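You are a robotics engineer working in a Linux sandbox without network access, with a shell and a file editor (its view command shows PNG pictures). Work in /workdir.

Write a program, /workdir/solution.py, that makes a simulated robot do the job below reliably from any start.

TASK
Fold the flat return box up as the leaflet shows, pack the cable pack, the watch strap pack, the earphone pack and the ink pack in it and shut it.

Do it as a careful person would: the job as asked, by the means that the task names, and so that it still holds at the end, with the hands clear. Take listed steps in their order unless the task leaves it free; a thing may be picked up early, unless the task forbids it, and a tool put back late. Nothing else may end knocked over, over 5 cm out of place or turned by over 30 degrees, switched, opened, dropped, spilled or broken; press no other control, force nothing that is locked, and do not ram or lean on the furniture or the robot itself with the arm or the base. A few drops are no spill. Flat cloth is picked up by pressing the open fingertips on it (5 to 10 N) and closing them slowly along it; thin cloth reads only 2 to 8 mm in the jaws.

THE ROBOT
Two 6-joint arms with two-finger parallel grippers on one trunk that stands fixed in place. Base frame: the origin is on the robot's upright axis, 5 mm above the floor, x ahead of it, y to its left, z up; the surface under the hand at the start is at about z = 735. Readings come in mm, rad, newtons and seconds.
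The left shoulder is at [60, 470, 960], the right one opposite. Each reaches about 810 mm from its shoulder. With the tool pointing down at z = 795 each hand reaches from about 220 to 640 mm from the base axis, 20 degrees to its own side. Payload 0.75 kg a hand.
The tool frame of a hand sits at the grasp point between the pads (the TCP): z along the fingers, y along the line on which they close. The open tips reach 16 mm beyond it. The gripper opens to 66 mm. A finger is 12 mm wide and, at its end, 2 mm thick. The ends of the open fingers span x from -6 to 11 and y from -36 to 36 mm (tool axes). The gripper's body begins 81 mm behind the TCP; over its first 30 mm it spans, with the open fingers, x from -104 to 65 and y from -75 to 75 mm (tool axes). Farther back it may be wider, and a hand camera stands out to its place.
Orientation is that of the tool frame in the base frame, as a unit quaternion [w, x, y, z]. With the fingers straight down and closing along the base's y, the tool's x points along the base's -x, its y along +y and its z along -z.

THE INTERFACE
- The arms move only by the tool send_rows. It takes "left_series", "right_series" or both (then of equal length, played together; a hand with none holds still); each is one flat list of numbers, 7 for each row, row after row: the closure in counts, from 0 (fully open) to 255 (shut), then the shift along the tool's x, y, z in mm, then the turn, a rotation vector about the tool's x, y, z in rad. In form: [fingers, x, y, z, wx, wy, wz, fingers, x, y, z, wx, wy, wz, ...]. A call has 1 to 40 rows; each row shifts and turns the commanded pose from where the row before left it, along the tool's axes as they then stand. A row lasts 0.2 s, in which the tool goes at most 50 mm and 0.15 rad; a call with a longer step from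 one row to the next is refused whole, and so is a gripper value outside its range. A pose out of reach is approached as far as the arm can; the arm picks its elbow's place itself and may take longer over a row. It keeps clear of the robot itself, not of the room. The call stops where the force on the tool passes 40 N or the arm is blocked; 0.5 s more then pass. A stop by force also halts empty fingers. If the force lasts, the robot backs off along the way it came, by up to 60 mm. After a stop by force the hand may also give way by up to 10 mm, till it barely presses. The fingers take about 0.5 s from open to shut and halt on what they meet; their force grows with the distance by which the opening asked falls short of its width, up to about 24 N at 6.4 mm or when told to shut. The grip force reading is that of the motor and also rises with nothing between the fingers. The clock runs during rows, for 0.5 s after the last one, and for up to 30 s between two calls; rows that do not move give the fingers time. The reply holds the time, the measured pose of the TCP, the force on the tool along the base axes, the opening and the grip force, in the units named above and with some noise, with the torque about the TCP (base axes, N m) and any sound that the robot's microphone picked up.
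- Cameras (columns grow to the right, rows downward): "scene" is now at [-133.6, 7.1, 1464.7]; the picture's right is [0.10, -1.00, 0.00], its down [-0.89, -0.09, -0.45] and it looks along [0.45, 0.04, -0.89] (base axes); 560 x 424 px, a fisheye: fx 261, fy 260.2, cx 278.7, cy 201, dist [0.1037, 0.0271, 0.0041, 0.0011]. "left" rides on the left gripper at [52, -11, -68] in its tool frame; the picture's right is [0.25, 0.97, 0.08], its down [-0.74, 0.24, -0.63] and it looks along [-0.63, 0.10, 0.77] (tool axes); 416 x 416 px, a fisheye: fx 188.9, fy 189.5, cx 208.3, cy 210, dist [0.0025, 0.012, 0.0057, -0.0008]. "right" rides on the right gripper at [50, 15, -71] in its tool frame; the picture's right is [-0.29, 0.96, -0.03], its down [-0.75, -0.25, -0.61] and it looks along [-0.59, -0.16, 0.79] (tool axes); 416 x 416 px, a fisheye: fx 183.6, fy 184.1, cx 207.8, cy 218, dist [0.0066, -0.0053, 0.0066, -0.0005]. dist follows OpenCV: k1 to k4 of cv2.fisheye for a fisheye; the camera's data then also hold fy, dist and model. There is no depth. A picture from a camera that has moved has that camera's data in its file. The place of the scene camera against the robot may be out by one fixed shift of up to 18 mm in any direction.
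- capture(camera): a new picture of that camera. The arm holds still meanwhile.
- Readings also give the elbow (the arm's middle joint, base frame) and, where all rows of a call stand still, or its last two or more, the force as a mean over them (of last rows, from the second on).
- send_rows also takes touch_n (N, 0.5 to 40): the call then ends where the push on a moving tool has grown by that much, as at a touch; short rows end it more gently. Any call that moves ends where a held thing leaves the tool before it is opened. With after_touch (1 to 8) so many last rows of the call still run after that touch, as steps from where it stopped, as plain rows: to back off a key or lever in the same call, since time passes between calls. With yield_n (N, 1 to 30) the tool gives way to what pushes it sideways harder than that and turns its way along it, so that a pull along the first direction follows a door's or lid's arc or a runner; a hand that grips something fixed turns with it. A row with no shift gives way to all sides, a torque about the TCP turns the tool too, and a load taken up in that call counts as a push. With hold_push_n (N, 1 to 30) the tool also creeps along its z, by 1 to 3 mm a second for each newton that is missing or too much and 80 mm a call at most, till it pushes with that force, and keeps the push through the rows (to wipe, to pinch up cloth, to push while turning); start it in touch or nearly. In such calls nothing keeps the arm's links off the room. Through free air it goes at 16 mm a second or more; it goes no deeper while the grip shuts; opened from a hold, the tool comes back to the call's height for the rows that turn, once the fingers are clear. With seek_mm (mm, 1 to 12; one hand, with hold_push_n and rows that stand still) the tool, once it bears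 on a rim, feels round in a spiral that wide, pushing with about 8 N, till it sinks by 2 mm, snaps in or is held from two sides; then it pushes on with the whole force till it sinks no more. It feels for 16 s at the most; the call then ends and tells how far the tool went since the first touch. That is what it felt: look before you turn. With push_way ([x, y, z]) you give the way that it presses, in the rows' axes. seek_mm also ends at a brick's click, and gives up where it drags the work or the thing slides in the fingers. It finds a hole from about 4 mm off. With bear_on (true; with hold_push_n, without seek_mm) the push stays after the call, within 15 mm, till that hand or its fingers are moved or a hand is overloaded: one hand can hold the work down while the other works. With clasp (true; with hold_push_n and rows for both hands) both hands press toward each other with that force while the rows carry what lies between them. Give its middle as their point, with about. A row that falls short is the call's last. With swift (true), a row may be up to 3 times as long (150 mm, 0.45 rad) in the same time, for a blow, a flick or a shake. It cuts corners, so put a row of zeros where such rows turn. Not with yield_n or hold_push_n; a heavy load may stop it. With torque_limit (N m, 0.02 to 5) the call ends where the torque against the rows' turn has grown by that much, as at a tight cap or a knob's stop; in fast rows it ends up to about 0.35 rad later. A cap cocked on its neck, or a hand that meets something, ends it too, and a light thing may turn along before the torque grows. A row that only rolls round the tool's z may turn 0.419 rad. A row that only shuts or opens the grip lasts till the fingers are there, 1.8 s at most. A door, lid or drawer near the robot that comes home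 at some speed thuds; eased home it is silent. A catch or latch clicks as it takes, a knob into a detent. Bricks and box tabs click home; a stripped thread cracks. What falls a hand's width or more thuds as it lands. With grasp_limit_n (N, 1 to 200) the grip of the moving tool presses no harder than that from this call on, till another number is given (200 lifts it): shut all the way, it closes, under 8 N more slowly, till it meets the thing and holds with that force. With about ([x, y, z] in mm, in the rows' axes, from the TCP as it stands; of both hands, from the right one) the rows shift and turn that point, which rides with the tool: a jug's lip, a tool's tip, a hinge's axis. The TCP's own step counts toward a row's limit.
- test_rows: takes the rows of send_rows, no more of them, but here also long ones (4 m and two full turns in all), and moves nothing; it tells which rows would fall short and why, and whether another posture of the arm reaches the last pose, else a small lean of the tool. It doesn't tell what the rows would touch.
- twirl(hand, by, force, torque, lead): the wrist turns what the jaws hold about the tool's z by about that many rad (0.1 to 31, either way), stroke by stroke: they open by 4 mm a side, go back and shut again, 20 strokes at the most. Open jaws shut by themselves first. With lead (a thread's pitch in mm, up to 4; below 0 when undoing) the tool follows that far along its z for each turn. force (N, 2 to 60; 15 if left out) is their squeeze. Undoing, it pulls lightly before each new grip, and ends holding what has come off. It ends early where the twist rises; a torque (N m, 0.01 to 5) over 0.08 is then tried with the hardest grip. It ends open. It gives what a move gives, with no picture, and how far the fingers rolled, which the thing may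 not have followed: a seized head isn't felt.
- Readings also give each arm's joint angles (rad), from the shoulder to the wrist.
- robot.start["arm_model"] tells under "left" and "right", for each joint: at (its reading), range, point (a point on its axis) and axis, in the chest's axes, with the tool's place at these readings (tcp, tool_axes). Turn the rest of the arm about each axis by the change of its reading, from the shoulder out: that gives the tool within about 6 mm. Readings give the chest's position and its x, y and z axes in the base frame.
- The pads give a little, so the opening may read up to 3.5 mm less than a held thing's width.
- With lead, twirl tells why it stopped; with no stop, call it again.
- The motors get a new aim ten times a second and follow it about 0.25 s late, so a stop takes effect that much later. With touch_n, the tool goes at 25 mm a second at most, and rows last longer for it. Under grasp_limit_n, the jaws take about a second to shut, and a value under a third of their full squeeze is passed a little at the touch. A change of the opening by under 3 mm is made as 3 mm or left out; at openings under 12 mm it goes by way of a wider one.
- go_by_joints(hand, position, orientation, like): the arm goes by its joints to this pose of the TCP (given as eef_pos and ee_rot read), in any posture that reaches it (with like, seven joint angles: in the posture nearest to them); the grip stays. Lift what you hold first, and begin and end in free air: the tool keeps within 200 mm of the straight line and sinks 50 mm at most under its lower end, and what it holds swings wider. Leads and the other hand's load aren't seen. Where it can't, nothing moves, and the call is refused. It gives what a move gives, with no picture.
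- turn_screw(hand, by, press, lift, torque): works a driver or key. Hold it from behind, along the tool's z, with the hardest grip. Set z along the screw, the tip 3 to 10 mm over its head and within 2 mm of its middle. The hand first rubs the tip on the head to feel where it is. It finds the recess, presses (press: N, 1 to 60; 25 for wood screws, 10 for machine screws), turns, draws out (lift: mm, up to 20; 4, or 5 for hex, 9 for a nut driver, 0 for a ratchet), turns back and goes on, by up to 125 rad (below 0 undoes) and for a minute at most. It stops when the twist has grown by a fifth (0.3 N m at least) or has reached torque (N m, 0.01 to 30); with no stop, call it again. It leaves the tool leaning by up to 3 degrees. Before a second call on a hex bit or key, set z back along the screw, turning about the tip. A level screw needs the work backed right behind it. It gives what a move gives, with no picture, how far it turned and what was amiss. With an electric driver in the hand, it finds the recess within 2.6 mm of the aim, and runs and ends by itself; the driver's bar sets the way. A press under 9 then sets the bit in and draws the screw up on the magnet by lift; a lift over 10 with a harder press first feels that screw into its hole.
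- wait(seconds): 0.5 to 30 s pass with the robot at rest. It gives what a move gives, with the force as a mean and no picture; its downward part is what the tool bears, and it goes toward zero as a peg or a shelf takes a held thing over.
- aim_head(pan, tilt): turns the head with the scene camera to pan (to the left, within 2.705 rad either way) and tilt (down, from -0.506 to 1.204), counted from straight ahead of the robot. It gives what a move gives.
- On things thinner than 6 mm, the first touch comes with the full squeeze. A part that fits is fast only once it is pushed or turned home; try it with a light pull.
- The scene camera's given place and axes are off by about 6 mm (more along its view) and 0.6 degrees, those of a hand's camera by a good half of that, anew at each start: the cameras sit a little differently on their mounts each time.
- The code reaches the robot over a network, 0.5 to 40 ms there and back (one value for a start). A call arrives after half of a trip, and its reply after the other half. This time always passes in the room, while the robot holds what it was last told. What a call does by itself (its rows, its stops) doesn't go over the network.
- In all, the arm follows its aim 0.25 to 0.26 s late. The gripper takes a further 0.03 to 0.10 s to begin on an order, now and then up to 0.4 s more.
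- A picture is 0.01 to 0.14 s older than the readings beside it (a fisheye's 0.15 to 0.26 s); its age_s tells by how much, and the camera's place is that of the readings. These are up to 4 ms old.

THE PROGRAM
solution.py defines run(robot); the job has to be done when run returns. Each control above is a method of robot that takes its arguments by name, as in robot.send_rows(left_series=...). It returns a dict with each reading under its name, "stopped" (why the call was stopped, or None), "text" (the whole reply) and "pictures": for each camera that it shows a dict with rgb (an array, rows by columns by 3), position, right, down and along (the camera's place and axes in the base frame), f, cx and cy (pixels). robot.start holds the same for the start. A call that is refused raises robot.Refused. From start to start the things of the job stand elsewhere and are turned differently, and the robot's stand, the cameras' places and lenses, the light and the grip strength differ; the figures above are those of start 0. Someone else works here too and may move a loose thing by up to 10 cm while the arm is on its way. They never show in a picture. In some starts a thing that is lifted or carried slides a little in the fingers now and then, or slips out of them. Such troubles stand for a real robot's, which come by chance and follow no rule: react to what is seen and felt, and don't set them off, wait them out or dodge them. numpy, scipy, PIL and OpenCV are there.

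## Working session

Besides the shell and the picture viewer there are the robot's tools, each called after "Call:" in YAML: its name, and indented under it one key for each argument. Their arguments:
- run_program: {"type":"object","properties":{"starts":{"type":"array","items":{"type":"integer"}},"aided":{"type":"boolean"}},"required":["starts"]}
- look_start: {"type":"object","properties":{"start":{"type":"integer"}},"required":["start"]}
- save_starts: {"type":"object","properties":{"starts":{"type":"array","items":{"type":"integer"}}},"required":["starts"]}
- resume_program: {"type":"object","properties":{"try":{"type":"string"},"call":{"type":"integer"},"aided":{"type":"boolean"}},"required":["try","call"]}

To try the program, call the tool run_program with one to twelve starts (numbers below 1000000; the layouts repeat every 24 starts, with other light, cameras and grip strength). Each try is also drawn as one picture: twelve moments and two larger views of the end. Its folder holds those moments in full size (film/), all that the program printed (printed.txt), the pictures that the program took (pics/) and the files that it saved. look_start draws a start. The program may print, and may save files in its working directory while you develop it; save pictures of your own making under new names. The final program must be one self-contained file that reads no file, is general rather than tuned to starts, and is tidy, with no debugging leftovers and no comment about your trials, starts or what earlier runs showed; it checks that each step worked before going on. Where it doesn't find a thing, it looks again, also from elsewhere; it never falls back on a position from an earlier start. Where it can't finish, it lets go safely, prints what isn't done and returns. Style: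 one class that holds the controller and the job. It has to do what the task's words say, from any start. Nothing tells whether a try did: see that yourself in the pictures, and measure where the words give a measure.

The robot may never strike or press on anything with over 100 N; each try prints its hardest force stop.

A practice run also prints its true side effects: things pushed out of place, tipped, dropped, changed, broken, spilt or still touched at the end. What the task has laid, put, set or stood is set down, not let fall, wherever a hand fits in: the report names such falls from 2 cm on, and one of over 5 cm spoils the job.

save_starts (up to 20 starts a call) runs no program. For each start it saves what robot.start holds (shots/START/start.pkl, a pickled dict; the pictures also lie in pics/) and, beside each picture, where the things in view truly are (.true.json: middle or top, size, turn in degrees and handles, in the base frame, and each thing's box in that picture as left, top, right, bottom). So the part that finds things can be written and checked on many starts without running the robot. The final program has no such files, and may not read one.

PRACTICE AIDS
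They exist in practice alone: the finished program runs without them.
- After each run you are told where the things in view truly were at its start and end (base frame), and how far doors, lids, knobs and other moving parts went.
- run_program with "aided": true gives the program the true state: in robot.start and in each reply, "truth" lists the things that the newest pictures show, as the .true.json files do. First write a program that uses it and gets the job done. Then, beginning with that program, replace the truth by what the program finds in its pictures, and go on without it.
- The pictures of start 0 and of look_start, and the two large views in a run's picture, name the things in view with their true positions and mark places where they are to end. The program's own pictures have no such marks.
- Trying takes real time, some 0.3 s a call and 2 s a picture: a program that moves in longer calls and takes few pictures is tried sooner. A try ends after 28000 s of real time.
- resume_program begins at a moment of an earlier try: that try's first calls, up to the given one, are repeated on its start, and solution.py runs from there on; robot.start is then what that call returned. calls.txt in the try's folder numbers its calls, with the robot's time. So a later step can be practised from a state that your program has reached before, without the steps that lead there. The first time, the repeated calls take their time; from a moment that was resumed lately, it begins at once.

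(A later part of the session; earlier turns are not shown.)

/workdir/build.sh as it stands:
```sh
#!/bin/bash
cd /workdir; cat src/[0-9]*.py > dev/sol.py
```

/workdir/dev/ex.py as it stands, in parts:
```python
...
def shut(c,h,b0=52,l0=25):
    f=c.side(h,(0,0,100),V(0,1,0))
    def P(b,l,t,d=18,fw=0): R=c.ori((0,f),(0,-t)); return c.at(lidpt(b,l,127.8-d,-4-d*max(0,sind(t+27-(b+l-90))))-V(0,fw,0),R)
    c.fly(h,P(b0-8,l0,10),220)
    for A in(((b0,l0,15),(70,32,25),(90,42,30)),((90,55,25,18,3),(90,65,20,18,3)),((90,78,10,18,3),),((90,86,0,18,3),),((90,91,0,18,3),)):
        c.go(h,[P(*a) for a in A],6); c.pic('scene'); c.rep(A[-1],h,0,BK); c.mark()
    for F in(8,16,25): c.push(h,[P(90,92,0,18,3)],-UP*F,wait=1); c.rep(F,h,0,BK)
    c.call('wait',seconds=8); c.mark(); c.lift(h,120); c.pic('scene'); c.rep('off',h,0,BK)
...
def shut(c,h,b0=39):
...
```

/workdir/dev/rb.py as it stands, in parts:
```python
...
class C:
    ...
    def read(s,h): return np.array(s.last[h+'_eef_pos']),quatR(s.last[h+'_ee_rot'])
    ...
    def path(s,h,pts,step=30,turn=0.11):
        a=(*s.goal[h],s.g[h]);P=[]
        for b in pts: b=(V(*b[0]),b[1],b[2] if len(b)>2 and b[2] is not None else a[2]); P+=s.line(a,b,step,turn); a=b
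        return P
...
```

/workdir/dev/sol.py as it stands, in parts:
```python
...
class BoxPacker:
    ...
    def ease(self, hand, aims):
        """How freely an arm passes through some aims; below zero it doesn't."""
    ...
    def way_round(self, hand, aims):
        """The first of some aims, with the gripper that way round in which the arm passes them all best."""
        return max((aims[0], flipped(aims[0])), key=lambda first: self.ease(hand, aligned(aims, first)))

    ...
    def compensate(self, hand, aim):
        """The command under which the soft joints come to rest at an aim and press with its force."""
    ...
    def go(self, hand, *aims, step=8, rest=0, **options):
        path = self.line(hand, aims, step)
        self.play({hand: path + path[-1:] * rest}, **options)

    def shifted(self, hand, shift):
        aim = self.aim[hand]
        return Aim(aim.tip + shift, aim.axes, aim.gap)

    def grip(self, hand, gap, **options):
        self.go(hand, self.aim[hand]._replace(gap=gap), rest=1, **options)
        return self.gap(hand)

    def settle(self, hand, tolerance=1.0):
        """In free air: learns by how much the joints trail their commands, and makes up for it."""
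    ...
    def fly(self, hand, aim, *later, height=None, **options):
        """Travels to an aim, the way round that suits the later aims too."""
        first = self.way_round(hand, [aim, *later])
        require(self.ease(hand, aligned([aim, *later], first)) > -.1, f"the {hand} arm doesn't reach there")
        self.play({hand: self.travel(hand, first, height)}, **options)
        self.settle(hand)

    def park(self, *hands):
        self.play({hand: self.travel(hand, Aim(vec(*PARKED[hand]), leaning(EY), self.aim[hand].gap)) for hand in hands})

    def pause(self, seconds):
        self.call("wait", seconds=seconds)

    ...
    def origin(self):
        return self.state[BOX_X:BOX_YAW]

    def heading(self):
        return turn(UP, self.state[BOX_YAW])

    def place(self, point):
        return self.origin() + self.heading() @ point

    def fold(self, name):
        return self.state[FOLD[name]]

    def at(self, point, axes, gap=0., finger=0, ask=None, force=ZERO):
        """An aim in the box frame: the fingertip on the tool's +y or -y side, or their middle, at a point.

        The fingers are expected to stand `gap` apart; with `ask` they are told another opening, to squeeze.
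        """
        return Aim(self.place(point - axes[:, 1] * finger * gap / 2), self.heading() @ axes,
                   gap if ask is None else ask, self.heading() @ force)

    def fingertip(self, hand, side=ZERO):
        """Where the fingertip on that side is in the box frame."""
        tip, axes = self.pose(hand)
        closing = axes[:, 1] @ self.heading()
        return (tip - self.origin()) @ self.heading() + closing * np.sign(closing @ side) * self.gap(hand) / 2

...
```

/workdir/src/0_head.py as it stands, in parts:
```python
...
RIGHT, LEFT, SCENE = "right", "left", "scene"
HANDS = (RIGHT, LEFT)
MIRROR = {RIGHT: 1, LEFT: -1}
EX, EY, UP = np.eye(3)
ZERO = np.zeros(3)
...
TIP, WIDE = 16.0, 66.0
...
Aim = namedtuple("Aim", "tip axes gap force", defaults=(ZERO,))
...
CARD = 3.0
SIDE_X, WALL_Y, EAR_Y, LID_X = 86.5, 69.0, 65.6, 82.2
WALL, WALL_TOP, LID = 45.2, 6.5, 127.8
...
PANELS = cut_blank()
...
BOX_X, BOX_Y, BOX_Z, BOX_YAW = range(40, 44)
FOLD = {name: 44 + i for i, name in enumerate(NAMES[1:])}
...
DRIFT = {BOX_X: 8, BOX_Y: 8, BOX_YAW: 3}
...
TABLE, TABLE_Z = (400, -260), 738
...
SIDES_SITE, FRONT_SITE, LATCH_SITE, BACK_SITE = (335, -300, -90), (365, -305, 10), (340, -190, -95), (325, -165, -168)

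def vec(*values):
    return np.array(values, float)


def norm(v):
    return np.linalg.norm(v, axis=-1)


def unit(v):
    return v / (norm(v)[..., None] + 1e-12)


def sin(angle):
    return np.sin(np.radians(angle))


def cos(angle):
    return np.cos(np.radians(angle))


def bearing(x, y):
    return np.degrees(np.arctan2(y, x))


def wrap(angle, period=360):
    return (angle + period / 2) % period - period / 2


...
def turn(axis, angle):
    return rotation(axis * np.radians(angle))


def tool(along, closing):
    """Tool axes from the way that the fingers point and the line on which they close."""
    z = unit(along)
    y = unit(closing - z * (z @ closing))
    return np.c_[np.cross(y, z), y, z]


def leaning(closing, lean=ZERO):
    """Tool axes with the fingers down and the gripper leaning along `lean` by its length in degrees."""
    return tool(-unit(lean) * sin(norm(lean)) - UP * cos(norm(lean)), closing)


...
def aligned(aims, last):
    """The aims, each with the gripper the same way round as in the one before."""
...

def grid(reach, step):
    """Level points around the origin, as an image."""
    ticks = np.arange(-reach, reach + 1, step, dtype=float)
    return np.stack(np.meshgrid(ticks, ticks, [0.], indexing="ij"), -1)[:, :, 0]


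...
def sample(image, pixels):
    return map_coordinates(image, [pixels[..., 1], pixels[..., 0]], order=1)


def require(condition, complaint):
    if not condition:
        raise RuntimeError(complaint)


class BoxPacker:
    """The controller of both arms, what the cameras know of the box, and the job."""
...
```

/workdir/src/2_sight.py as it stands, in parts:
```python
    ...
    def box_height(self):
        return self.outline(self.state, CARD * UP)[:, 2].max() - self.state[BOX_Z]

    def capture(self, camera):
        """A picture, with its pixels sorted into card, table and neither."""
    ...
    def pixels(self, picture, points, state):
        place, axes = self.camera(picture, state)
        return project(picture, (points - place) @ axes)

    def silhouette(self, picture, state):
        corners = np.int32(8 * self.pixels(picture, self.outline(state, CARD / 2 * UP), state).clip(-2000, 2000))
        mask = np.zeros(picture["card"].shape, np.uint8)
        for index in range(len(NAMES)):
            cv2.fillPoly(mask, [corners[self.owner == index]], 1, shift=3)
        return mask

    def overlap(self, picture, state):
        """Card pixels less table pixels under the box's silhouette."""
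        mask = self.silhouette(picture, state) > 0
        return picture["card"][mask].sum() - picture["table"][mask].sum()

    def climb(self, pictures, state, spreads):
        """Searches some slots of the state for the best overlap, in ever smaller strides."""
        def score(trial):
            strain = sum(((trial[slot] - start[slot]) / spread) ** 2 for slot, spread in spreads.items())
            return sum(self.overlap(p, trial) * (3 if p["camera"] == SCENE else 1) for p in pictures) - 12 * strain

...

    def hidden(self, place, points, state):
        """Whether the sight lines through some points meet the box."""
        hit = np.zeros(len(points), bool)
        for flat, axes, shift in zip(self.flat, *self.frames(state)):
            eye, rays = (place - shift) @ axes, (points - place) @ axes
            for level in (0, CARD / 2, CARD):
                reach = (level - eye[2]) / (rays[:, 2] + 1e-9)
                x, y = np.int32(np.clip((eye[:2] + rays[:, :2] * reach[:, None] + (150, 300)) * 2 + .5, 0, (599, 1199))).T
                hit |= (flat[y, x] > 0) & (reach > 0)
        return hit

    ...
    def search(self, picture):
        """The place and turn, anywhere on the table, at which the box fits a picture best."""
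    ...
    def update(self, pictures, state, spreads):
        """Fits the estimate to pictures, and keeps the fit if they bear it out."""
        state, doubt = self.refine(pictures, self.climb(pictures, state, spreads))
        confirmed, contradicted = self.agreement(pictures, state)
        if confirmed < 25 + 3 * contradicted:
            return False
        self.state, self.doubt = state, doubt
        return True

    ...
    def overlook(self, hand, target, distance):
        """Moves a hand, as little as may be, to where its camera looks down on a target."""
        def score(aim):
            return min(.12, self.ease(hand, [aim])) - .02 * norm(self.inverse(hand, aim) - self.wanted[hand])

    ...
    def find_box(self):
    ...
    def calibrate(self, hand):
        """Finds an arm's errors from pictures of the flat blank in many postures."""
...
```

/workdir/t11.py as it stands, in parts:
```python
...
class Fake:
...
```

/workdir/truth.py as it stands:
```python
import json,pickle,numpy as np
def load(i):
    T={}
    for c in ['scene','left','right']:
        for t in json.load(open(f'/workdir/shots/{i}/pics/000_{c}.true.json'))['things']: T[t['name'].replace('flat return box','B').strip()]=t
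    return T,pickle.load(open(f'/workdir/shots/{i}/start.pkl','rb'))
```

View /workdir/v/a.png

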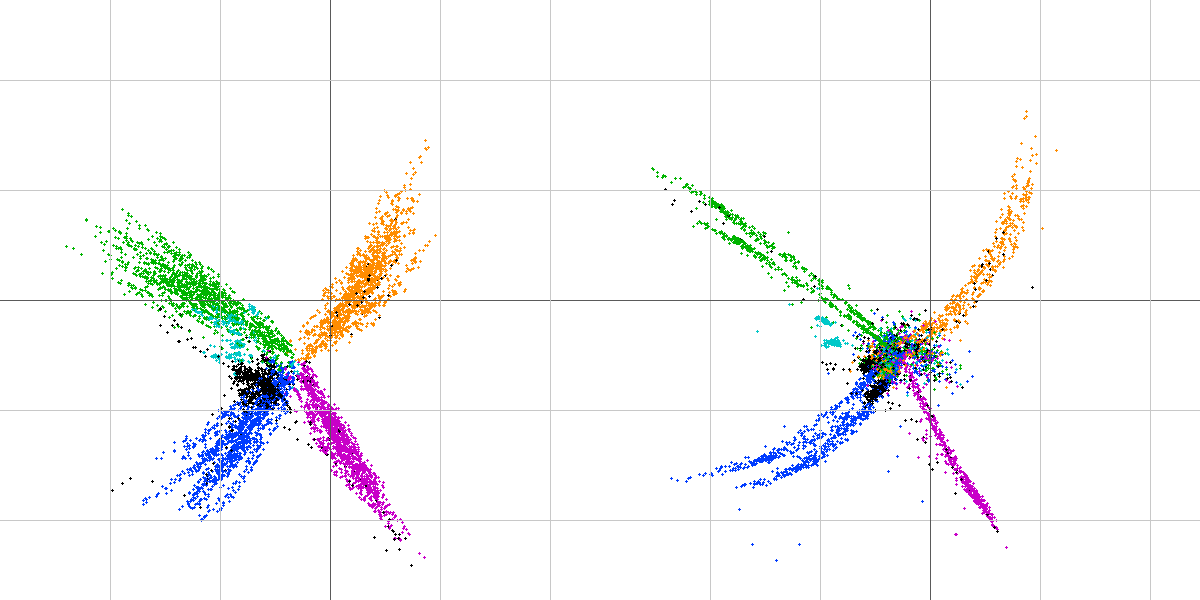

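```bash
cd /workdir && python3 - <<'E'
s=open('src/0_head.py').read()
s=s.replace('''def require(''','''def climb(score, start, spreads):
    """Searches some slots of a vector for the best score near its start, in ever smaller strides."""
    values, best = start, score(start)
    for stride in (2, 1, .5, .25):
        for _ in range(6):
            before = best
            for slot, spread in spreads.items():
                for sign in (1, -1):
                    trial = values.copy()
                    trial[slot] += sign * stride * spread
                    value = score(trial) - sum(((trial[k] - start[k]) / spreads[k]) ** 2 for k in spreads)
                    if value > best:
                        values, best = trial, value
                        break
            if best == before:
                break
    return values


def border(block, margin=0, along=(-.4, -.3, -.2, -.1, 0, .1, .2, .3, .4)):
    """Points along the four sides of a level rectangle (x, y, z, yaw, width, length)."""
    points = vec(*[turn(UP, side) @ (.5, part, 0) for side in (0, 90, 180, 270) for part in along])
    return block[:3] + points * (block[4] + 2 * margin, block[5] + 2 * margin, 0) @ turn(UP, block[3]).T


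def require(''')
s=s.replace('''

def vec(*values):''','''RELAY = (290, -12)

TRAY, TRAY_HEIGHT, TRAY_FLOOR = (182, 240), 12, 4

# A pack's colour is log(red / green) and log(green / blue), counted from grey; GREY is counted from the card.
Pack = namedtuple("Pack", "name colour size corner")
GREY = (-.15, -.27)
PACKS = (Pack("cable pack", (-.9, .69), (35, 65), (-1, 1)), Pack("watch strap pack", (.57, .82), (31, 68), (1, 1)),
         Pack("earphone pack", (-.65, -.48), (43, 52), (1, -1)), Pack("ink pack", (.37, -.68), (37, 51), (-1, -1)))


def vec(*values):''')
open('src/0_head.py','w').write(s)
s=open('src/2_sight.py').read()
a=s.index('    def overlap('); b=s.index('    def hidden(')
s=s[:a]+'''    def overlap(self, pictures, state):
        """Card less table under the box's silhouette; a pixel of the scene covers more than one of a hand."""
        return sum((picture["card"] - picture["table"])[self.silhouette(picture, state) > 0].sum()
                   / (4 if picture["camera"] == SCENE else 12) for picture in pictures)

'''+s[b:]
s=s.replace("self.climb(pictures, state, spreads)","climb(lambda trial: self.overlap(pictures, trial), state, spreads)")
s+='''    # ---------------------------------------------------------------- the tray and the packs in the pictures

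    def find_tray(self):
        """The tray as a rectangle: the one along which the table darkens most."""
        def contrast(inside, outside):
            inside, outside = (sample(shade, self.pixels(picture, points, self.state)) for points in (inside, outside))
            return 300 * (outside - inside).mean(-1)

        self.park(*HANDS)
        picture = self.capture(SCENE)
        shade = np.log(picture["light"].clip(.45, .95))
        places = vec(400, 60, 0) + grid(240, 12)[8:-8].reshape(-1, 1, 3)
        found = []
        for yaw in range(0, 180, 5):
            tray = vec(0, 0, self.state[BOX_Z] + TRAY_HEIGHT / 2, yaw, *TRAY)
            scores = contrast(places + border(tray, -12), places + border(tray, 14))
            tray[:3] += places[scores.argmax(), 0]
            found.append((scores.max(), tray))
        tray = max(found, key=lambda pair: pair[0])[1]
        for margin in (8, 4):
            tray = climb(lambda trial: contrast(border(trial, -margin), border(trial, margin)), tray,
                         {0: 6, 1: 6, 3: 3, 4: 10, 5: 10})
        require(contrast(border(tray, -5), border(tray, 5)) > 50, "the tray isn't to be seen")
        return tray, picture

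    @staticmethod
    def coloured(picture, pack):
        """How much of a pack's colour each pixel has."""
        colour = np.dstack([picture["warmth"], picture["yellow"]]) - GREY
        share = colour @ pack.colour / norm(pack.colour) ** 2
        return share * (norm(colour - share[..., None] * pack.colour) < .1 + .22 * share)

    def footprint(self, picture, pack, around, reach):
        """The pack near a place, as a rectangle: what shows its colour both at its foot and at its top."""
        share = self.coloured(picture, pack)
        places = vec(*around[:2], self.state[BOX_Z]) + grid(reach, 1)
        levels = [self.pixels(picture, places + height * UP, self.state) for height in (4, 19)]
        label = (share > -.15) & (picture["light"] > 1.35)
        strong, whole = (np.min([sample(np.float32(mask), pixels) for pixels in levels], 0) > .5
                         for mask in (share > .5, cv2.morphologyEx(np.uint8((share > .5) | label), cv2.MORPH_CLOSE, np.ones((5, 5)))))
        found = []
        for contour in cv2.findContours(np.uint8(whole), cv2.RETR_EXTERNAL, cv2.CHAIN_APPROX_NONE)[0]:
            inside = cv2.morphologyEx(cv2.fillPoly(np.zeros(whole.shape, np.uint8), [contour], 1), cv2.MORPH_OPEN, np.ones((3, 3)))
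            if np.sum(strong * inside) > 40:
                (x, y), size, yaw = cv2.minAreaRect(np.float32(places[inside > 0][:, :2]))
                found.append(vec(x, y, self.state[BOX_Z], yaw + 90 * (size[0] > size[1]), *sorted(size)))
        found = [block for block in found if norm(block[4:] - pack.size) < 22]
        return min(found, key=lambda block: norm(block[4:] - pack.size), default=None)

'''
open('src/2_sight.py','w').write(s)
E
./build.sh; cat > t13.py <<'E'
import sys,pickle,time,os; sys.path.insert(0,'dev')
from sol import *; from mont import mont; from t11 import Fake; from truth import load
np.set_printoptions(precision=0,suppress=True,linewidth=200)
def err(b,t,off):
    if b is None: return 'NONE'
    if not t: return '?'
    s=t['size'][:2]; return ' '.join('%d'%round(x) for x in(*(b[:2]-t['centre'][:2]-off[:2]),wrap(b[3]-t['yaw']-90*(s[0]>s[1]),180),*(b[4:]-sorted(s))))
if __name__=='__main__':
  for i in sorted(map(int,os.listdir('shots'))):
    T,S=load(i); r=Fake(); r.start=S; c=BoxPacker(r); b=T['B']; c.state[40:42]=TABLE; c.park=lambda *a:0
    r.pic=S['pictures']['scene']; p=c.capture(SCENE); c.state=c.search(p); ok=c.update([p],c.state,DRIFT); off=c.state[40:43]+1.5*UP-b['centre']
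    t=time.time(); tray,p=c.find_tray(); t1=time.time()
    print(i,err(tray,T.get('goods tray'),off),'||',' | '.join(err(c.footprint(p,k,tray,170),T.get(k.name),off) for k in PACKS))
  print(t1-t,time.time()-t1)
E
python3 t13.py
```

```text
0 0 -2 0 1 5 || 5 0 -1 3 -7 | NONE | 1 0 1 11 13 | 0 -1 -4 6 7
1 -5 1 1 4 6 || -5 2 5 7 -2 | -3 2 4 0 1 | -2 2 3 8 6 | -4 2 9 5 5
2 0 1 1 2 4 || NONE | -2 2 -2 -3 -7 | NONE | -4 -2 -3 7 -4
3 0 3 0 0 6 || 5 2 1 -2 1 | 3 2 -4 4 3 | 4 3 -3 17 12 | 5 2 1 8 13
4 ? || -3 1 0 -1 -1 | -1 1 0 1 3 | 3 0 0 8 8 | -2 0 1 6 -2
5 0 2 1 2 8 || 1 1 4 7 -4 | 2 2 -1 3 6 | 2 2 -1 13 11 | NONE
6 0 0 0 2 7 || NONE | 4 4 -4 12 3 | -4 0 -4 7 -1 | 1 1 -5 4 5
7 1 2 0 2 6 || 2 0 0 6 8 | 3 3 2 5 5 | 4 1 87 10 6 | 6 2 -3 9 3
8 5 -2 -1 2 6 || NONE | 6 0 0 6 3 | 12 1 -3 17 17 | NONE
9 ? || -3 1 2 -4 -3 | -5 -1 0 -1 -5 | 3 1 6 10 12 | -1 3 1 5 4
10 0 0 0 3 4 || -1 0 -1 4 -4 | 0 0 1 -1 -3 | 1 2 -4 6 5 | 2 0 -2 7 5
11 ? || 5 2 1 3 4 | 6 2 -2 -4 -5 | 7 1 6 10 11 | 1 1 -5 2 3
12 5 1 1 0 -10 || 2 3 2 -4 1 | -3 1 -11 4 -4 | NONE | -2 0 0 9 5
13 0 0 0 1 8 || 3 1 1 3 -6 | NONE | 2 2 1 13 10 | 2 0 -3 7 6
14 1 -1 0 5 4 || -1 1 6 1 -4 | 0 1 -1 -1 -2 | 2 -1 0 6 6 | 5 0 -10 13 8
15 ? || 6 2 -2 0 -9 | 0 1 -2 1 1 | NONE | 5 3 0 13 11
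16 0 0 0 2 6 || -1 3 1 3 -3 | 1 -2 5 -4 -14 | 2 1 -4 10 8 | 1 0 -1 5 6
17 ? || 5 2 2 -2 -1 | 4 2 -2 -3 -6 | 3 2 0 6 0 | 6 1 -2 6 7
18 -4 -1 0 2 2 || -4 -1 4 2 -1 | NONE | -6 -1 -84 4 -2 | -4 -1 0 7 -1
19 -2 0 0 7 3 || -4 -2 7 4 -8 | NONE | 1 5 -12 11 11 | -1 2 -2 11 11
20 ? || NONE | NONE | -1 4 5 4 3 | 3 2 -1 9 7
21 2 1 0 3 6 || 3 -1 4 1 -4 | NONE | 0 4 -88 5 1 | 4 -7 -88 -5 -14
22 -1 -1 0 2 7 || 4 1 0 7 8 | -2 1 -2 -7 -8 | 1 1 1 8 9 | -13 1 87 -11 -15
23 10 -1 0 0 -17 || -4 -1 1 1 -7 | NONE | 3 3 -5 7 7 | -3 -2 0 6 -6
0.4553053379058838 0.1732940673828125
```

Call:
save_starts:
  starts: [28,34,44,100]

```text
shots/28: start.pkl, pics/000_scene.true.json, pics/000_right.true.json, pics/000_left.true.json
shots/34: start.pkl, pics/000_scene.true.json, pics/000_right.true.json, pics/000_left.true.json
shots/44: start.pkl, pics/000_scene.true.json, pics/000_right.true.json, pics/000_left.true.json
shots/100: start.pkl, pics/000_scene.true.json, pics/000_right.true.json, pics/000_left.true.json
```

```bash
cd /workdir && python3 - <<'E'
from truth import load
import numpy as np
for i in (4,28,100,10,34,20,44):
    T,S=load(i); b=T['B']
    print(i,b['centre'],b['yaw'],b.get('size'),[(k[:3],[int(x) for x in v['centre'][:2]],[int(x) for x in v['size']]) for k,v in sorted(T.items()) if 'pack' in k])
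E
```

```text
4 [315.0, -120.0, 736.0] -89.0 [173.0, 138.0, 3.0] [('cab', [302, 94], [38, 69, 17]), ('ear', [401, 96], [45, 54, 20]), ('ink', [413, 186], [39, 53, 19]), ('wat', [304, 173], [32, 70, 18])]
28 [315.0, -120.0, 736.0] -89.0 [173.0, 138.0, 3.0] [('cab', [302, 94], [38, 69, 17]), ('ear', [401, 97], [45, 54, 20]), ('ink', [412, 186], [39, 53, 19]), ('wat', [304, 173], [32, 70, 18])]
100 [315.0, -120.0, 736.0] -89.0 [173.0, 138.0, 3.0] [('cab', [302, 94], [38, 69, 17]), ('ear', [401, 97], [45, 54, 20]), ('ink', [412, 186], [39, 53, 19]), ('wat', [304, 173], [32, 70, 18])]
10 [336.0, -281.0, 734.0] -57.0 [173.0, 138.0, 3.0] [('cab', [353, 91], [34, 63, 17]), ('ear', [290, 37], [39, 47, 19]), ('ink', [322, -28], [40, 54, 20]), ('wat', [392, 7], [30, 65, 18])]
34 [336.0, -281.0, 734.0] -57.0 [173.0, 138.0, 3.0] [('cab', [353, 91], [34, 63, 17]), ('ear', [290, 37], [39, 47, 19]), ('ink', [322, -28], [40, 54, 20]), ('wat', [392, 7], [30, 65, 18])]
20 [358.0, -400.0, 732.0] -163.0 [173.0, 138.0, 3.0] [('cab', [387, 53], [39, 71, 18]), ('ear', [350, -51], [40, 47, 19]), ('ink', [420, -100], [35, 48, 18]), ('wat', [454, 55], [30, 65, 16])]
44 [358.0, -400.0, 732.0] -163.0 [173.0, 138.0, 3.0] [('cab', [387, 53], [39, 71, 18]), ('ear', [350, -51], [40, 47, 19]), ('ink', [420, -100], [35, 48, 18]), ('wat', [454, 55], [30, 65, 16])]
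```

```bash
cd /workdir && rm -r shots/28 shots/34 shots/44 shots/100 && python3 - <<'E'
s=open('src/0_head.py').read()
s=s.replace('''def grid(''','''def rising(angle, out=EY):
    return out * cos(angle) + UP * sin(angle)


def beyond(out, *links):
    """The end of a chain of panels (length, angle to the table) on the front or the back of the base."""
    return out * WALL_Y + CARD / 2 * UP + sum(length * rising(angle, out) for length, angle in links)


def lid_point(wall, lid, reach, inward=0):
    return beyond(EY, (WALL, wall), (reach, wall + lid), (inward, wall + lid + 90))


def grid(''')
open('src/0_head.py','w').write(s)
s=open('src/2_sight.py').read()
s=s.replace('''    def footprint(''','''    def spot(self, picture, pack, around, reach):
        """Roughly where a pack is: the patch of its size that has most of its colour."""
        places = vec(*around[:2], self.state[BOX_Z] + 14) + grid(reach + 60, 3)
        share = np.float32(sample(self.coloured(picture, pack), self.pixels(picture, places, self.state)).clip(.3, .8))
        wide = cv2.dilate(cv2.morphologyEx(share, cv2.MORPH_OPEN, np.ones((25, 25))), np.ones((15, 15)))
        patch = (cv2.GaussianBlur(share, (0, 0), 3) - cv2.GaussianBlur(share, (0, 0), 14) - wide)[20:-20, 20:-20]
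        return places[20:-20, 20:-20].reshape(-1, 3)[patch.argmax()]

    def footprint(''')
open('src/2_sight.py','w').write(s)
E
cat > src/3_folding.py <<'E'
    # ---------------------------------------------------------------- ways to handle card

    def let_go(self, hand):
        """Stops pushing, opens a little and draws the fingers back."""
        self.go(hand, Aim(*self.pose(hand), min(WIDE, self.gap(hand) + 16)), rest=1, grasp_limit_n=200, pressing=True)
        self.go(hand, self.shifted(hand, 5 * UP - 50 * self.aim[hand].axes[:, 2]), pressing=True)

    def bend(self, name, least, usual, step, tries=3):
        """Repeats a step, more boldly each time, until a fold is seen to rest at `least` or more."""
        for attempt in range(tries):
            if self.fold(name) >= least:
                return
            try:
                step(attempt)
                expected = usual
            except (RuntimeError, self.robot.Refused) as trouble:
                print(f"{name}: {trouble}")
                self.let_go(RIGHT)
                expected = (usual + self.fold(name)) / 2
            self.survey({name: expected}, PANELS[name].hinge * (0, .5, 0))
        require(self.fold(name) >= least - 4, f"the {name} doesn't stay folded")

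    def hold_down(self, point, lean, push):
        """The shut left hand pins the box to the table, leaning out of the right hand's way."""
        back = unit((self.shoulder[LEFT] - self.place(point)) @ self.heading() * (1, 1, 0))
        axes = leaning(back, back * lean)
        self.park(RIGHT)
        self.fly(LEFT, self.at(point + 10 * UP, axes))
        self.go(LEFT, self.at(point, axes), self.at(point, axes, force=-push * UP), step=4)

    def haul(self, grasp, site):
        """The aims that slide the box to a site (x, y, yaw); it is shifted before it is turned far."""
        shift, swing = vec(*site[:2], self.state[BOX_Z] + 2) - self.origin(), site[2] - self.state[BOX_YAW]
        return [Aim(self.origin() + shift * (*[min(1, 1.6 * part)] * 2, 1) + turn(UP, swing * part) @ (grasp.tip - self.origin()),
                    turn(UP, swing * part) @ grasp.axes, 0) for part in np.linspace(0, 1, 11)]

    def slide(self, site):
        """Takes the box to a site by the wall that the right hand holds."""
        aims = self.haul(self.aim[RIGHT], site)
        self.go(RIGHT, *aims, aims[-1]._replace(tip=aims[-1].tip - 3 * UP, force=-3 * UP), step=15, holding=1)
        self.state[[BOX_X, BOX_Y, BOX_YAW]] = site

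    def carry(self, site, *walls):
        """Brings the box to a site by the handiest of some walls, given as points to grip."""
        for _ in range(4):
            if norm(self.origin()[:2] - site[:2]) < 14 and abs(self.state[BOX_YAW] - site[2]) < 7:
                return
            stage = (*site[:2], self.state[BOX_YAW] + np.clip(site[2] - self.state[BOX_YAW], -125, 125))
            grasps = [self.at(wall, leaning(sign * wall * (1, 1, 0)), 32) for wall in walls for sign in (1, -1)]
            grasp = max(grasps, key=lambda aim: self.ease(RIGHT, self.haul(aim, stage)))
            try:
                self.fly(RIGHT, grasp, *self.haul(grasp, stage))
                require(self.grip(RIGHT, 0) > 1, "the wall isn't in the fingers")
                self.slide(stage)
                self.grip(RIGHT, 30)
            except (RuntimeError, self.robot.Refused) as trouble:
                print(f"moving the box: {trouble}")
                self.let_go(RIGHT)
            self.survey()
        require(norm(self.origin()[:2] - site[:2]) < 30, "the box can't be moved")

    def pinch_up(self, hinge, out, length):
        """Starts a flat panel: one finger pins the card behind the hinge, the other rolls the panel up by its edge."""
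        def outer(reach, height):
            return self.at(hinge + out * reach + UP * height, leaning(out, 6 * out), span, 1)

        def pinned(lean, push, gap, ask):
            return self.at(foot, leaning(out, lean * out), gap, -1, ask, -push * (UP + .22 * out))

        def rolled(angle, push=26, slack=0):
            edge = vec(behind + length * cos(angle), length * sin(angle) - 2.3)
            return pinned(-bearing(*edge), push, norm(edge) + slack, None if slack else squeeze)

        behind, span = 9, length + 9
        foot, squeeze = hinge - out * behind + CARD * UP, span - 6
        self.fly(RIGHT, outer(length + 4, 6), rolled(24), rolled(48))
        self.go(RIGHT, outer(length + 4, .3), outer(length - 3, .3), step=3)
        foot = vec(*self.fingertip(RIGHT, -out)[:2], CARD)
        self.play({RIGHT: [pinned(4, 0, span, span)] + [pinned(2.4, push, span, span) for push in (3, 8, 14)]})
        foot[2] = self.fingertip(RIGHT, -out)[2]
        self.play({RIGHT: [pinned(2.4, 26, span, span), pinned(2.4, 26, span - 1, squeeze)]})
        if self.gap(RIGHT) - squeeze < 3.4:
            squeeze -= 3
            self.play({RIGHT: [pinned(2.4, 26, span - 3, squeeze)]})
        foot[:2], behind = self.fingertip(RIGHT, -out)[:2], self.gap(RIGHT) - length
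        self.play({RIGHT: [rolled(angle) for angle in (2, 5, 9, 13, 18, 24, 28, 32, 36, 40, 44, 48)]})
        self.play({RIGHT: [rolled(41, 22), rolled(34, 18), rolled(27, 14), rolled(22, 10), rolled(22, 6, 4), rolled(22, 0, 4)]})

    def crimp(self, hinge, out, length, start, end, push=20):
        """Overbends a panel that stands at an angle: one finger pins the card, the other closes over the panel."""
        def contact(angle, reach=length):
            return vec(behind + reach * cos(angle) + 1.5 * sin(angle), reach * sin(angle) - 1.5 * cos(angle) - 1.5)

        def lean_for(angle):
            lean = bearing(*contact(angle)) - np.degrees(np.arcsin(min(1, contact(start)[1] / norm(contact(angle)))))
            if start > 55:
                return min(38, max(lean, .6 * (angle - start)), bearing(*contact(angle, .6 * length)) if angle > 100 else 90)
            return lean if angle <= 110 else np.interp(angle, (110, 160), (lean_for(110), 46))

        def closed(angle, force, squeeze, lift=0):
            lean, (x, z) = lean_for(angle), contact(angle)
            gap = x * cos(lean) + z * sin(lean) if angle < 90 + lean else (x * sin(angle) - z * cos(angle)) / sin(angle - lean)
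            gap = min(WIDE, gap - min(0, squeeze))
            return self.at(hinge - out * behind + UP * (CARD + lift), leaning(out, -lean * out), gap, -1,
                           gap - max(0, squeeze), -force * UP)

        behind = min(46, 63 - length * cos(start) - 1.5 * sin(start))
        rest = (.62 if end > 100 else .55) * end - 5
        forth = [closed(angle, push, 2.5) for angle in np.linspace(start, end, int((end - start) / 6) + 2)]
        back = [closed(angle, .8 * push, 1) for angle in np.linspace(end, rest, int((end - rest) / 8) + 1)[1:]]
        self.fly(RIGHT, closed(start, 0, -6, 4), *forth)
        self.play({RIGHT: [closed(start, force, -6) for force in (0, 5, 12, push, push)] + forth})
        if end > 140:
            self.pause(12)
        self.play({RIGHT: back + [closed(rest, 8, -5), closed(rest, 0, -5)]})

    def swing(self, grasp, start, end, rest, opening, seconds=4):
        """Takes a panel by its faces, turns it past where it is to rest, and lets it go there.

        `grasp(angle, gap, back)` is the aim at an angle of the panel, drawn back along the fingers.
        """
        forth = [grasp(angle, 0, 0) for angle in np.linspace(start, end, 12)]
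        self.fly(RIGHT, grasp(start, opening, 38), *forth)
        self.go(RIGHT, grasp(start, opening, 0), step=10)
        require(1 < self.grip(RIGHT, 0) < 4, "the card isn't in the fingers")
        self.go(RIGHT, *forth)
        self.pause(seconds)
        self.go(RIGHT, *[grasp(angle, 0, 0) for angle in np.linspace(end, rest, 5)])
        self.grip(RIGHT, 28)
        self.go(RIGHT, grasp(rest, 28, 60), step=20)

    # ---------------------------------------------------------------- folding

    def fold_side(self, side):
        name, out = f"{side} side", MIRROR[side] * EX
        panel = out * SIDE_X, out, 45
        self.bend(name, 12, 20, lambda attempt: self.pinch_up(*panel), 6)
        self.bend(name, 34, 43, lambda attempt: self.crimp(*panel, self.fold(name), 86))
        self.bend(name, 58, 72, lambda attempt: self.crimp(*panel, self.fold(name), 135))
        self.bend(name, 83, 88, lambda attempt: self.crimp(*panel, min(70, self.fold(name)), 154 + 6 * attempt, 24))

    def fold_sides(self):
        def handiness(side):
            out = MIRROR[side] * EX
            aims = [self.at(out * reach, leaning(out, out * lean), 54, -1) for reach, lean in ((78, 6), (78, -20), (78, -40), (45, -38))]
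            return self.ease(RIGHT, aligned(aims, self.way_round(RIGHT, aims)))

        first, second = sorted(HANDS, key=handiness, reverse=True)
        self.fold_side(first)
        self.carry(SIDES_SITE, vec(MIRROR[first] * 87, 0, 25))
        self.fold_side(second)

    def fold_ear(self, side, end):
        def grasp(angle, gap, back):
            wall = self.fold(f"{side} side")
            up, way = rising(wall, out), cos(angle) * ahead + sin(angle) * rising(wall + 90, out)
            point = out * SIDE_X + ahead * EAR_Y + CARD / 2 * UP + up * (30 + back) + way * (40 if end == "front" else 37)
            return self.at(point, tool(-up, np.cross(up, way)), gap)

        name, out = f"{side} {end} ear", MIRROR[side] * EX
        ahead = PANELS[name].out
        self.bend(name, 83, 89, lambda attempt: self.swing(grasp, self.fold(name), 153 + 7 * attempt, 90, 40, 5))

    def raise_front_wall(self):
        """Hooks the bent inner wall upright, then rolls the front wall up by that fold."""
        def hooked(angle):
            return self.at(beyond(-EY, (WALL, 0), (WALL_TOP, angle / 2), (44, angle), (-1.5, angle + 90)) - 22 * UP,
                           leaning(-EY), WIDE, 1)

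        def rolled(angle, push=22, squeeze=5):
            edge = vec(12 + 53 * cos(angle), 53 * sin(angle))
            return self.at(vec(0, -57, CARD), leaning(-EY, bearing(*edge) * EY), norm(edge), -1,
                           norm(edge) - squeeze, -push * (UP - .15 * EY))

        self.fly(RIGHT, hooked(35), rolled(0), rolled(54))
        self.go(RIGHT, *map(hooked, range(40, 91, 10)), *[self.at(vec(0, -122.5, z), leaning(-EY), WIDE, 1) for z in (8, 3)], step=5)
        self.play({RIGHT: [rolled(0, push, -1) for push in (5, 12, 22)] + [rolled(0)]})
        self.play({RIGHT: [rolled(angle) for angle in (3, 8, 13, 18, 24, 30, 36, 42, 48, 54)]})
        self.pause(4)
        self.play({RIGHT: [rolled(48, 20, 3), rolled(40, 16, 2), rolled(32, 10, 0), rolled(28, 0, -2)]})
        self.go(RIGHT, *[self.at(beyond(-EY, (WALL, 28), (WALL_TOP, 14 + angle / 2), (44, angle), (-1.5, angle + 90)) - 28 * UP,
                                 leaning(-EY, max(0, angle - 90) * EY), WIDE, 1) for angle in range(110, 69, -10)], step=5)

    def roll_inner_wall(self):
        """One finger pushes the inner wall over the front wall and down; then both squeeze the two together."""
        def pushed(wall, top, inner, slack=None, reach=30, clear=1.5):
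            point = beyond(-EY, (WALL, wall), (WALL_TOP, wall + top), (reach, inner), (-clear, inner + 90))
            gap = np.clip((inner - 90) / 2, 0, 36) if slack is None else point[1] + 70.5 + slack
            return self.at(point, leaning(-EY, -np.clip(115 - inner, 0, 45) * EY), gap, -1)

        wall, top = self.fold("front wall"), self.fold("wall top")
        inner = wall + top + self.fold("inner wall")
        over = [pushed(angle, 8, angle + max(min(62, 45 + angle / 4), inner - wall), clear=2.5) for angle in np.linspace(wall + 7, 90, 7)]
        down = [pushed(90, *stage) for stage in ((10, 180, 12), (12, 195, 10), (15, 210, 7), (20, 222, 3), (30, 235, 0),
                                                 (45, 247, -2), (65, 258, -3), (90, 270, -4))]
        self.fly(RIGHT, pushed(wall, top, inner, reach=70, clear=8), *over, *down)
        self.go(RIGHT, pushed(wall, top, inner, clear=8), *over, step=5)
        self.go(RIGHT, *down, step=2.5)
        self.grip(RIGHT, 0)
        self.go(RIGHT, *[self.at(vec(0, -65.7, height), leaning(EY), 12) for height in (21, 12)], step=3, rest=1)
        require(6.5 < self.grip(RIGHT, 0) < 10.5, "the inner wall doesn't lie against the front wall")

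    def press_tabs_home(self):
        """The left hand presses on the double wall while the right lets go of it, so that its tabs snap in."""
        def pressed(x, height, push=0):
            return self.at(vec(x, -64, height), leaning(EX, -45 * EX), force=-push * UP)

        self.fly(LEFT, pressed(-110, 75), pressed(-70, 45))
        self.go(LEFT, pressed(-70, 58))
        self.settle(LEFT)
        self.go(LEFT, pressed(-70, 48), pressed(-70, 45, 12), pressed(-70, 43, 24), step=4, rest=1)
        self.grip(RIGHT, 24)
        self.go(LEFT, pressed(-70, 42, 32), pressing=True)
        self.pause(6)
        self.grip(RIGHT, 0)
        self.go(LEFT, pressed(-70, 48), pressed(-70, 56), pressed(-110, 80))
        self.park(LEFT)
        self.grip(RIGHT, 30)

    def fold_front(self):
        def lock(attempt):
            if attempt:
                self.park(LEFT)
                self.carry(FRONT_SITE, *sides)
                self.hold_down(vec(-20, 140, 2.5), 42, 16)
                self.survey()
            self.roll_inner_wall()
            self.park(LEFT)
            self.slide(LATCH_SITE)
            self.press_tabs_home()
            self.state[FOLD["wall top"]], self.state[FOLD["inner wall"]] = 80, 100

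        sides = vec(87, 0, 25), vec(-87, 0, 25)
        self.carry(FRONT_SITE, *sides)
        self.hold_down(vec(-20, 140, 2.5), 42, 16)
        self.survey()
        for side in HANDS:
            self.fold_ear(side, "front")
        panel = -117.5 * EY, -EY, 46.5
        self.bend("inner wall", 10, 18, lambda attempt: self.pinch_up(*panel), 6)
        self.bend("inner wall", 29, 38, lambda attempt: self.crimp(*panel, self.fold("inner wall"), 84))
        self.bend("front wall", 14, 23, lambda attempt: self.raise_front_wall(), 5)
        self.bend("front wall", 83, 90, lock)

    def raise_back_wall(self, end):
        """Tips the box by its front wall onto its back wall, which stays flat on the table with the lid."""
        def tipped(angle, gap=0, push=0):
            tilt = turn(EX, -angle)
            return self.at(beyond(EY) + tilt @ (vec(0, -65.7, 14) - beyond(EY)), tilt @ leaning(EY), gap, force=-push * UP)

        forth = [tipped(angle, 0, 2) for angle in np.linspace(0, end, 9)]
        self.fly(RIGHT, tipped(0, 36), *forth)
        require(self.grip(RIGHT, 0) > 6, "the front wall isn't in the fingers")
        self.go(RIGHT, *forth, step=12, holding=4)
        self.pause(8)
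        self.go(RIGHT, *map(tipped, np.linspace(end, 0, 9)), step=14, holding=4)
        self.grip(RIGHT, 30)

    def fold_wing(self, side):
        """Bends a wing up in the fingers, then squeezes it flat onto the lid so that it springs back square."""
        def frame(reach):
            wall, lid = self.fold("back wall"), self.fold("lid")
            return lid_point(wall, lid, reach) + out * LID_X, rising(wall + lid), rising(wall + lid + 90)

        def grasp(angle, gap, back):
            hinge, up, inward = frame(94)
            way = out * cos(angle) + inward * sin(angle)
            fingers = up * cos(12) + way * sin(12)
            return self.at(hinge + 25 * way + back * fingers, tool(-fingers, np.cross(up, way)), gap)

        def squeezed(angle, sunk=0, back=0, ask=None):
            hinge, up, inward = frame(91)
            lean = 45
            for _ in range(5):
                under = vec(-22, -1.5 - 6 * cos(lean))
                span = vec(30 * cos(angle) + 1.5 * sin(angle) + 6 * sin(lean), 30 * sin(angle) - 1.5 * cos(angle) - 6 * cos(lean)) - under
                lean = min(90, bearing(*span))
            return self.at(hinge + out * under[0] + inward * (under[1] - sunk) + up * back,
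                           tool(-up, out * cos(lean) + inward * sin(lean)), norm(span), -1, ask)

        def squeeze(attempt):
            forth = [squeezed(angle, -5) for angle in np.linspace(45, 175, 10)]
            self.fly(RIGHT, squeezed(30, 8, 85), *forth)
            self.go(RIGHT, squeezed(30, 8), step=15)
            self.go(RIGHT, *forth, squeezed(175, -5, ask=0), step=5, rest=3 + 15 * attempt)
            self.go(RIGHT, *map(squeezed, range(160, 59, -20)), squeezed(50, 8), step=6)
            self.go(RIGHT, squeezed(50, 8, 90), step=20)

        name, out = f"{side} wing", MIRROR[side] * EX
        self.bend(name, 40, 60, lambda attempt: self.swing(grasp, self.fold(name), 118, 66, 46))
        self.bend(name, 83, 90, squeeze)

    def fold_flap(self):
        """The flap has to keep some spring, for only its rub on the front wall keeps the lid shut."""
        def grasp(angle, gap, back):
            wall, lid = np.interp(angle, (70, 125), (self.fold("back wall"), 25)), self.fold("lid")
            way = rising(wall + lid + angle)
            return self.at(lid_point(wall, lid, LID) + (20 + back) * way, tool(-way, np.cross(EX, way)), gap)

        self.bend("flap", 55, 70, lambda attempt: self.swing(grasp, self.fold("flap"), 125, 70, 50))

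    def fold_back(self):
        front = vec(0, -65.7, 48)
        self.carry(BACK_SITE, vec(0, -65.7, 25))
        self.hold_down(front, 45, 16)
        self.survey()
        for side in HANDS:
            self.fold_ear(side, "back")
        self.park(LEFT)
        self.bend("back wall", 30, 39, lambda attempt: self.raise_back_wall(86))
        self.hold_down(front, 45, 16)
        self.survey(focus=100 * EY)
        for side in HANDS:
            self.fold_wing(side)
        self.fold_flap()
        self.park(LEFT)

E
cat > src/4_packing.py <<'E'
    # ---------------------------------------------------------------- packing

    def move_tray(self, goal, tolerance):
        """The left hand slides the tray by its rim until its middle is at a goal."""
        for attempt in range(4):
            tray, picture = self.find_tray()
            shift = vec(*goal[:2], tray[2]) - tray[:3]
            if norm(shift) < tolerance:
                return tray
            require(attempt < 3, "the tray can't be moved")
            packs = np.array([self.spot(picture, pack, tray, 130) for pack in PACKS])
            swing = turn(UP, np.clip(wrap(goal[3] - tray[3], 180), -40, 40))
            options = []
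            for point, outside in zip(border(tray, -3), np.repeat([turn(UP, tray[3] + 90 * k) @ EX for k in range(4)], 9, 0)):
                grasp = Aim(vec(*point[:2], self.state[BOX_Z] + TRAY_FLOOR + 2), leaning(outside), 30)
                aims = [grasp, Aim(tray[:3] + shift + swing @ (grasp.tip - tray[:3]), swing @ grasp.axes, 0)]
                options.append((min(55, norm(packs - point).min()) - .2 * norm(np.cross(point - tray[:3], unit(shift)))
                                + 400 * min(.08, self.ease(LEFT, aligned(aims, self.way_round(LEFT, aims)))), aims))
            grasp, end = max(options, key=lambda option: option[0])[1]
            self.fly(LEFT, grasp._replace(tip=grasp.tip + 22 * UP), end)
            self.go(LEFT, grasp, step=6, pressing=True)
            if self.grip(LEFT, 0) > .8:
                self.go(LEFT, end, step=10, holding=.8, pressing=True)
            self.let_go(LEFT)

    def make_room(self, tray):
        """Slides the tray out of the box's way, to where the left hand reaches all of it."""
        corners = border(tray, 0, (-.5,))
        shift = vec(min(0, max(325 - tray[0], 470 - corners[:, 0].max())), max(0, RELAY[1] + 42 - corners[:, 1].min()))
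        if shift[1] > 5 or norm(corners[:, :2] - self.shoulder[LEFT][:2]).max() > 615:
            self.move_tray(tray + np.r_[shift, np.zeros(4)], 8)

E
cat > src/5_job.py <<'E'

E
./build.sh
cat > mock.py <<'E'
import sys; sys.path.insert(0,'dev')
from sol import *; from t11 import Fake; from truth import load
import traceback
Fake.Refused=KeyError
class M(BoxPacker):
    def __init__(s,r): s.rep={}; s.t=0; s.aim=None; super().__init__(r)
    def pose(s,h): return (s.aim[h].tip,s.aim[h].axes) if s.aim else super().pose(h)
    def gap(s,h):
        if not s.aim: return 66
        n=[f.name for f in traceback.extract_stack()]
        return s.aim[h].gap+5*('pinch_up' in n) if s.aim[h].gap else 8 if {'roll_inner_wall','raise_back_wall'}&set(n) else 2
    def call(s,*a,**k): return s.robot.capture(**k) if a[0]=='capture' else None
    def play(s,paths,**k):
        n=[f.name for f in traceback.extract_stack() if f.name not in('play','go','fly','grip','<lambda>')][-1]
        for h,P in paths.items():
            P=aligned(P,s.aim[h]); e=s.ease(h,P); s.rep[n]=min(s.rep.get(n,9),e); s.t+=.2*len(P)+.5
            for a in P: s.compensate(h,a)
    def survey(s,folds=(),focus=ZERO):
        for k,v in dict(folds).items(): s.state[FOLD[k]]=v
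        s.overlook(RIGHT,s.place(focus),150+max(45,s.box_height()))
def start(i):
    T,S=load(i); r=Fake(); r.start=S; r.pic=S['pictures']['scene']; c=M(r); c.find_box(); c.rep={}; return c
if __name__=='__main__':
  for i in map(int,sys.argv[1:]) if sys.argv[1:] else range(24):
    c=start(i)
    try:
        tr=c.find_tray(); c.update=lambda *a:1; c.capture=lambda *a:0
        for h in HANDS: c.calibrate(h); c.park(h)
        g=[]; mt=c.move_tray; k=iter([tr]); c.move_tray=lambda a,b:g.append(a) or mt(a,b); c.find_tray=lambda:next(k,None) or (g[0],0)
        c.make_room(tr[0]); c.park(LEFT); c.fold_sides()
        if i==0 or sys.argv[1:]: c.fold_front(); c.fold_back()
    except RuntimeError as e: print('FAIL',e)
    print(i,int(c.t),g and (g[0]-tr[0])[:2].round(),' '.join('%s %.2f'%x for x in c.rep.items() if x[1]<.04))
E
python3 mock.py
```

```text
FAIL the left arm doesn't reach there
0 359 [] park -0.07 calibrate -0.00 press_tabs_home -0.08
1 187 [-91.  49.] 
2 184 [-84. 140.] 
3 200 [-45.  15.] park -0.04 calibrate -0.04
4 179 [] 
5 188 [-126.   67.] park 0.04 calibrate 0.04
6 182 [-63.  41.] 
7 191 [-135.   69.] 
8 193 [-54.  23.] park -0.04 calibrate -0.04
9 181 [] park -0.04 calibrate -0.04
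10 182 [  0. 128.] 
11 191 [  0. 117.] park -0.00 calibrate -0.00
12 178 [] park 0.03 calibrate 0.03
13 193 [-30.  73.] park -0.06 calibrate -0.06
14 190 [-74.  19.] 
15 194 [-142.  136.] park -0.08 calibrate -0.08
16 183 [] park -0.03 calibrate -0.03
17 185 [-86. 158.] park -0.09 calibrate -0.09
18 185 [-28. 155.] park -0.07 calibrate -0.07 pinch_up -0.01 crimp -0.01
19 182 [] park -0.07 calibrate -0.07
left side: the right wrist would have to flip
left side: the right wrist would have to flip
left side: the right arm doesn't reach there
left side: the right arm doesn't reach there
left side: the right arm doesn't reach there
left side: the right arm doesn't reach there
left side: the right arm doesn't reach there
left side: the right arm doesn't reach there
left side: the right arm doesn't reach there
20 195 [-48. 181.] park -0.15 calibrate -0.15 let_go -0.19 pinch_up -0.20 overlook -0.06
21 190 [-78. 101.] 
22 186 [-20. 132.] park 0.04 calibrate 0.04
23 183 [-83.  33.] 
```

```bash
cd /workdir && python3 - <<'E'
s=open('mock.py').read()
s=s.replace("class M(BoxPacker):","""import inspect,textwrap,sol
exec(textwrap.dedent(inspect.getsource(BoxPacker.ease)).replace('    return min(','    k=int(np.argmin([np.min(m) for m in margins])); self.why=hand[0]+":"+"hi lo elbow wrist near plate apart".split()[k]+(str(margins[k].min(0).argmin()) if k<2 else "")\\n    return min('),sol.__dict__); BoxPacker.ease=sol.ease
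class M(BoxPacker):""").replace("s.rep[n]=min(s.rep.get(n,9),e)","s.rep[n]=min(s.rep.get(n,(9,)),(e,s.why))").replace("'%s %.2f'%x for x in c.rep.items() if x[1]<.04","'%s %.2f %s'%(k,*x) for k,x in c.rep.items() if x[0]<.04").replace("print('FAIL',e)","print('FAIL',e,c.why)")
open('mock.py','w').write(s)
E
python3 mock.py 0 17 18 20 | grep -v "^left side"
```

```text
FAIL the left arm doesn't reach there l:wrist
0 359 [] park -0.07 l:apart calibrate -0.00 r:wrist press_tabs_home -0.08 l:apart
FAIL the left arm doesn't reach there l:wrist
17 362 [-86. 158.] park -0.09 r:wrist calibrate -0.09 r:wrist press_tabs_home -0.08 l:apart
FAIL the left arm doesn't reach there l:wrist
18 362 [-28. 155.] park -0.07 r:wrist calibrate -0.07 r:wrist pinch_up -0.01 r:wrist crimp -0.01 r:wrist press_tabs_home -0.08 l:apart
FAIL the left arm doesn't reach there l:wrist
20 372 [-48. 181.] park -0.15 r:wrist calibrate -0.15 r:wrist let_go -0.19 r:wrist pinch_up -0.20 r:wrist overlook -0.06 r:wrist press_tabs_home -0.08 l:apart
```

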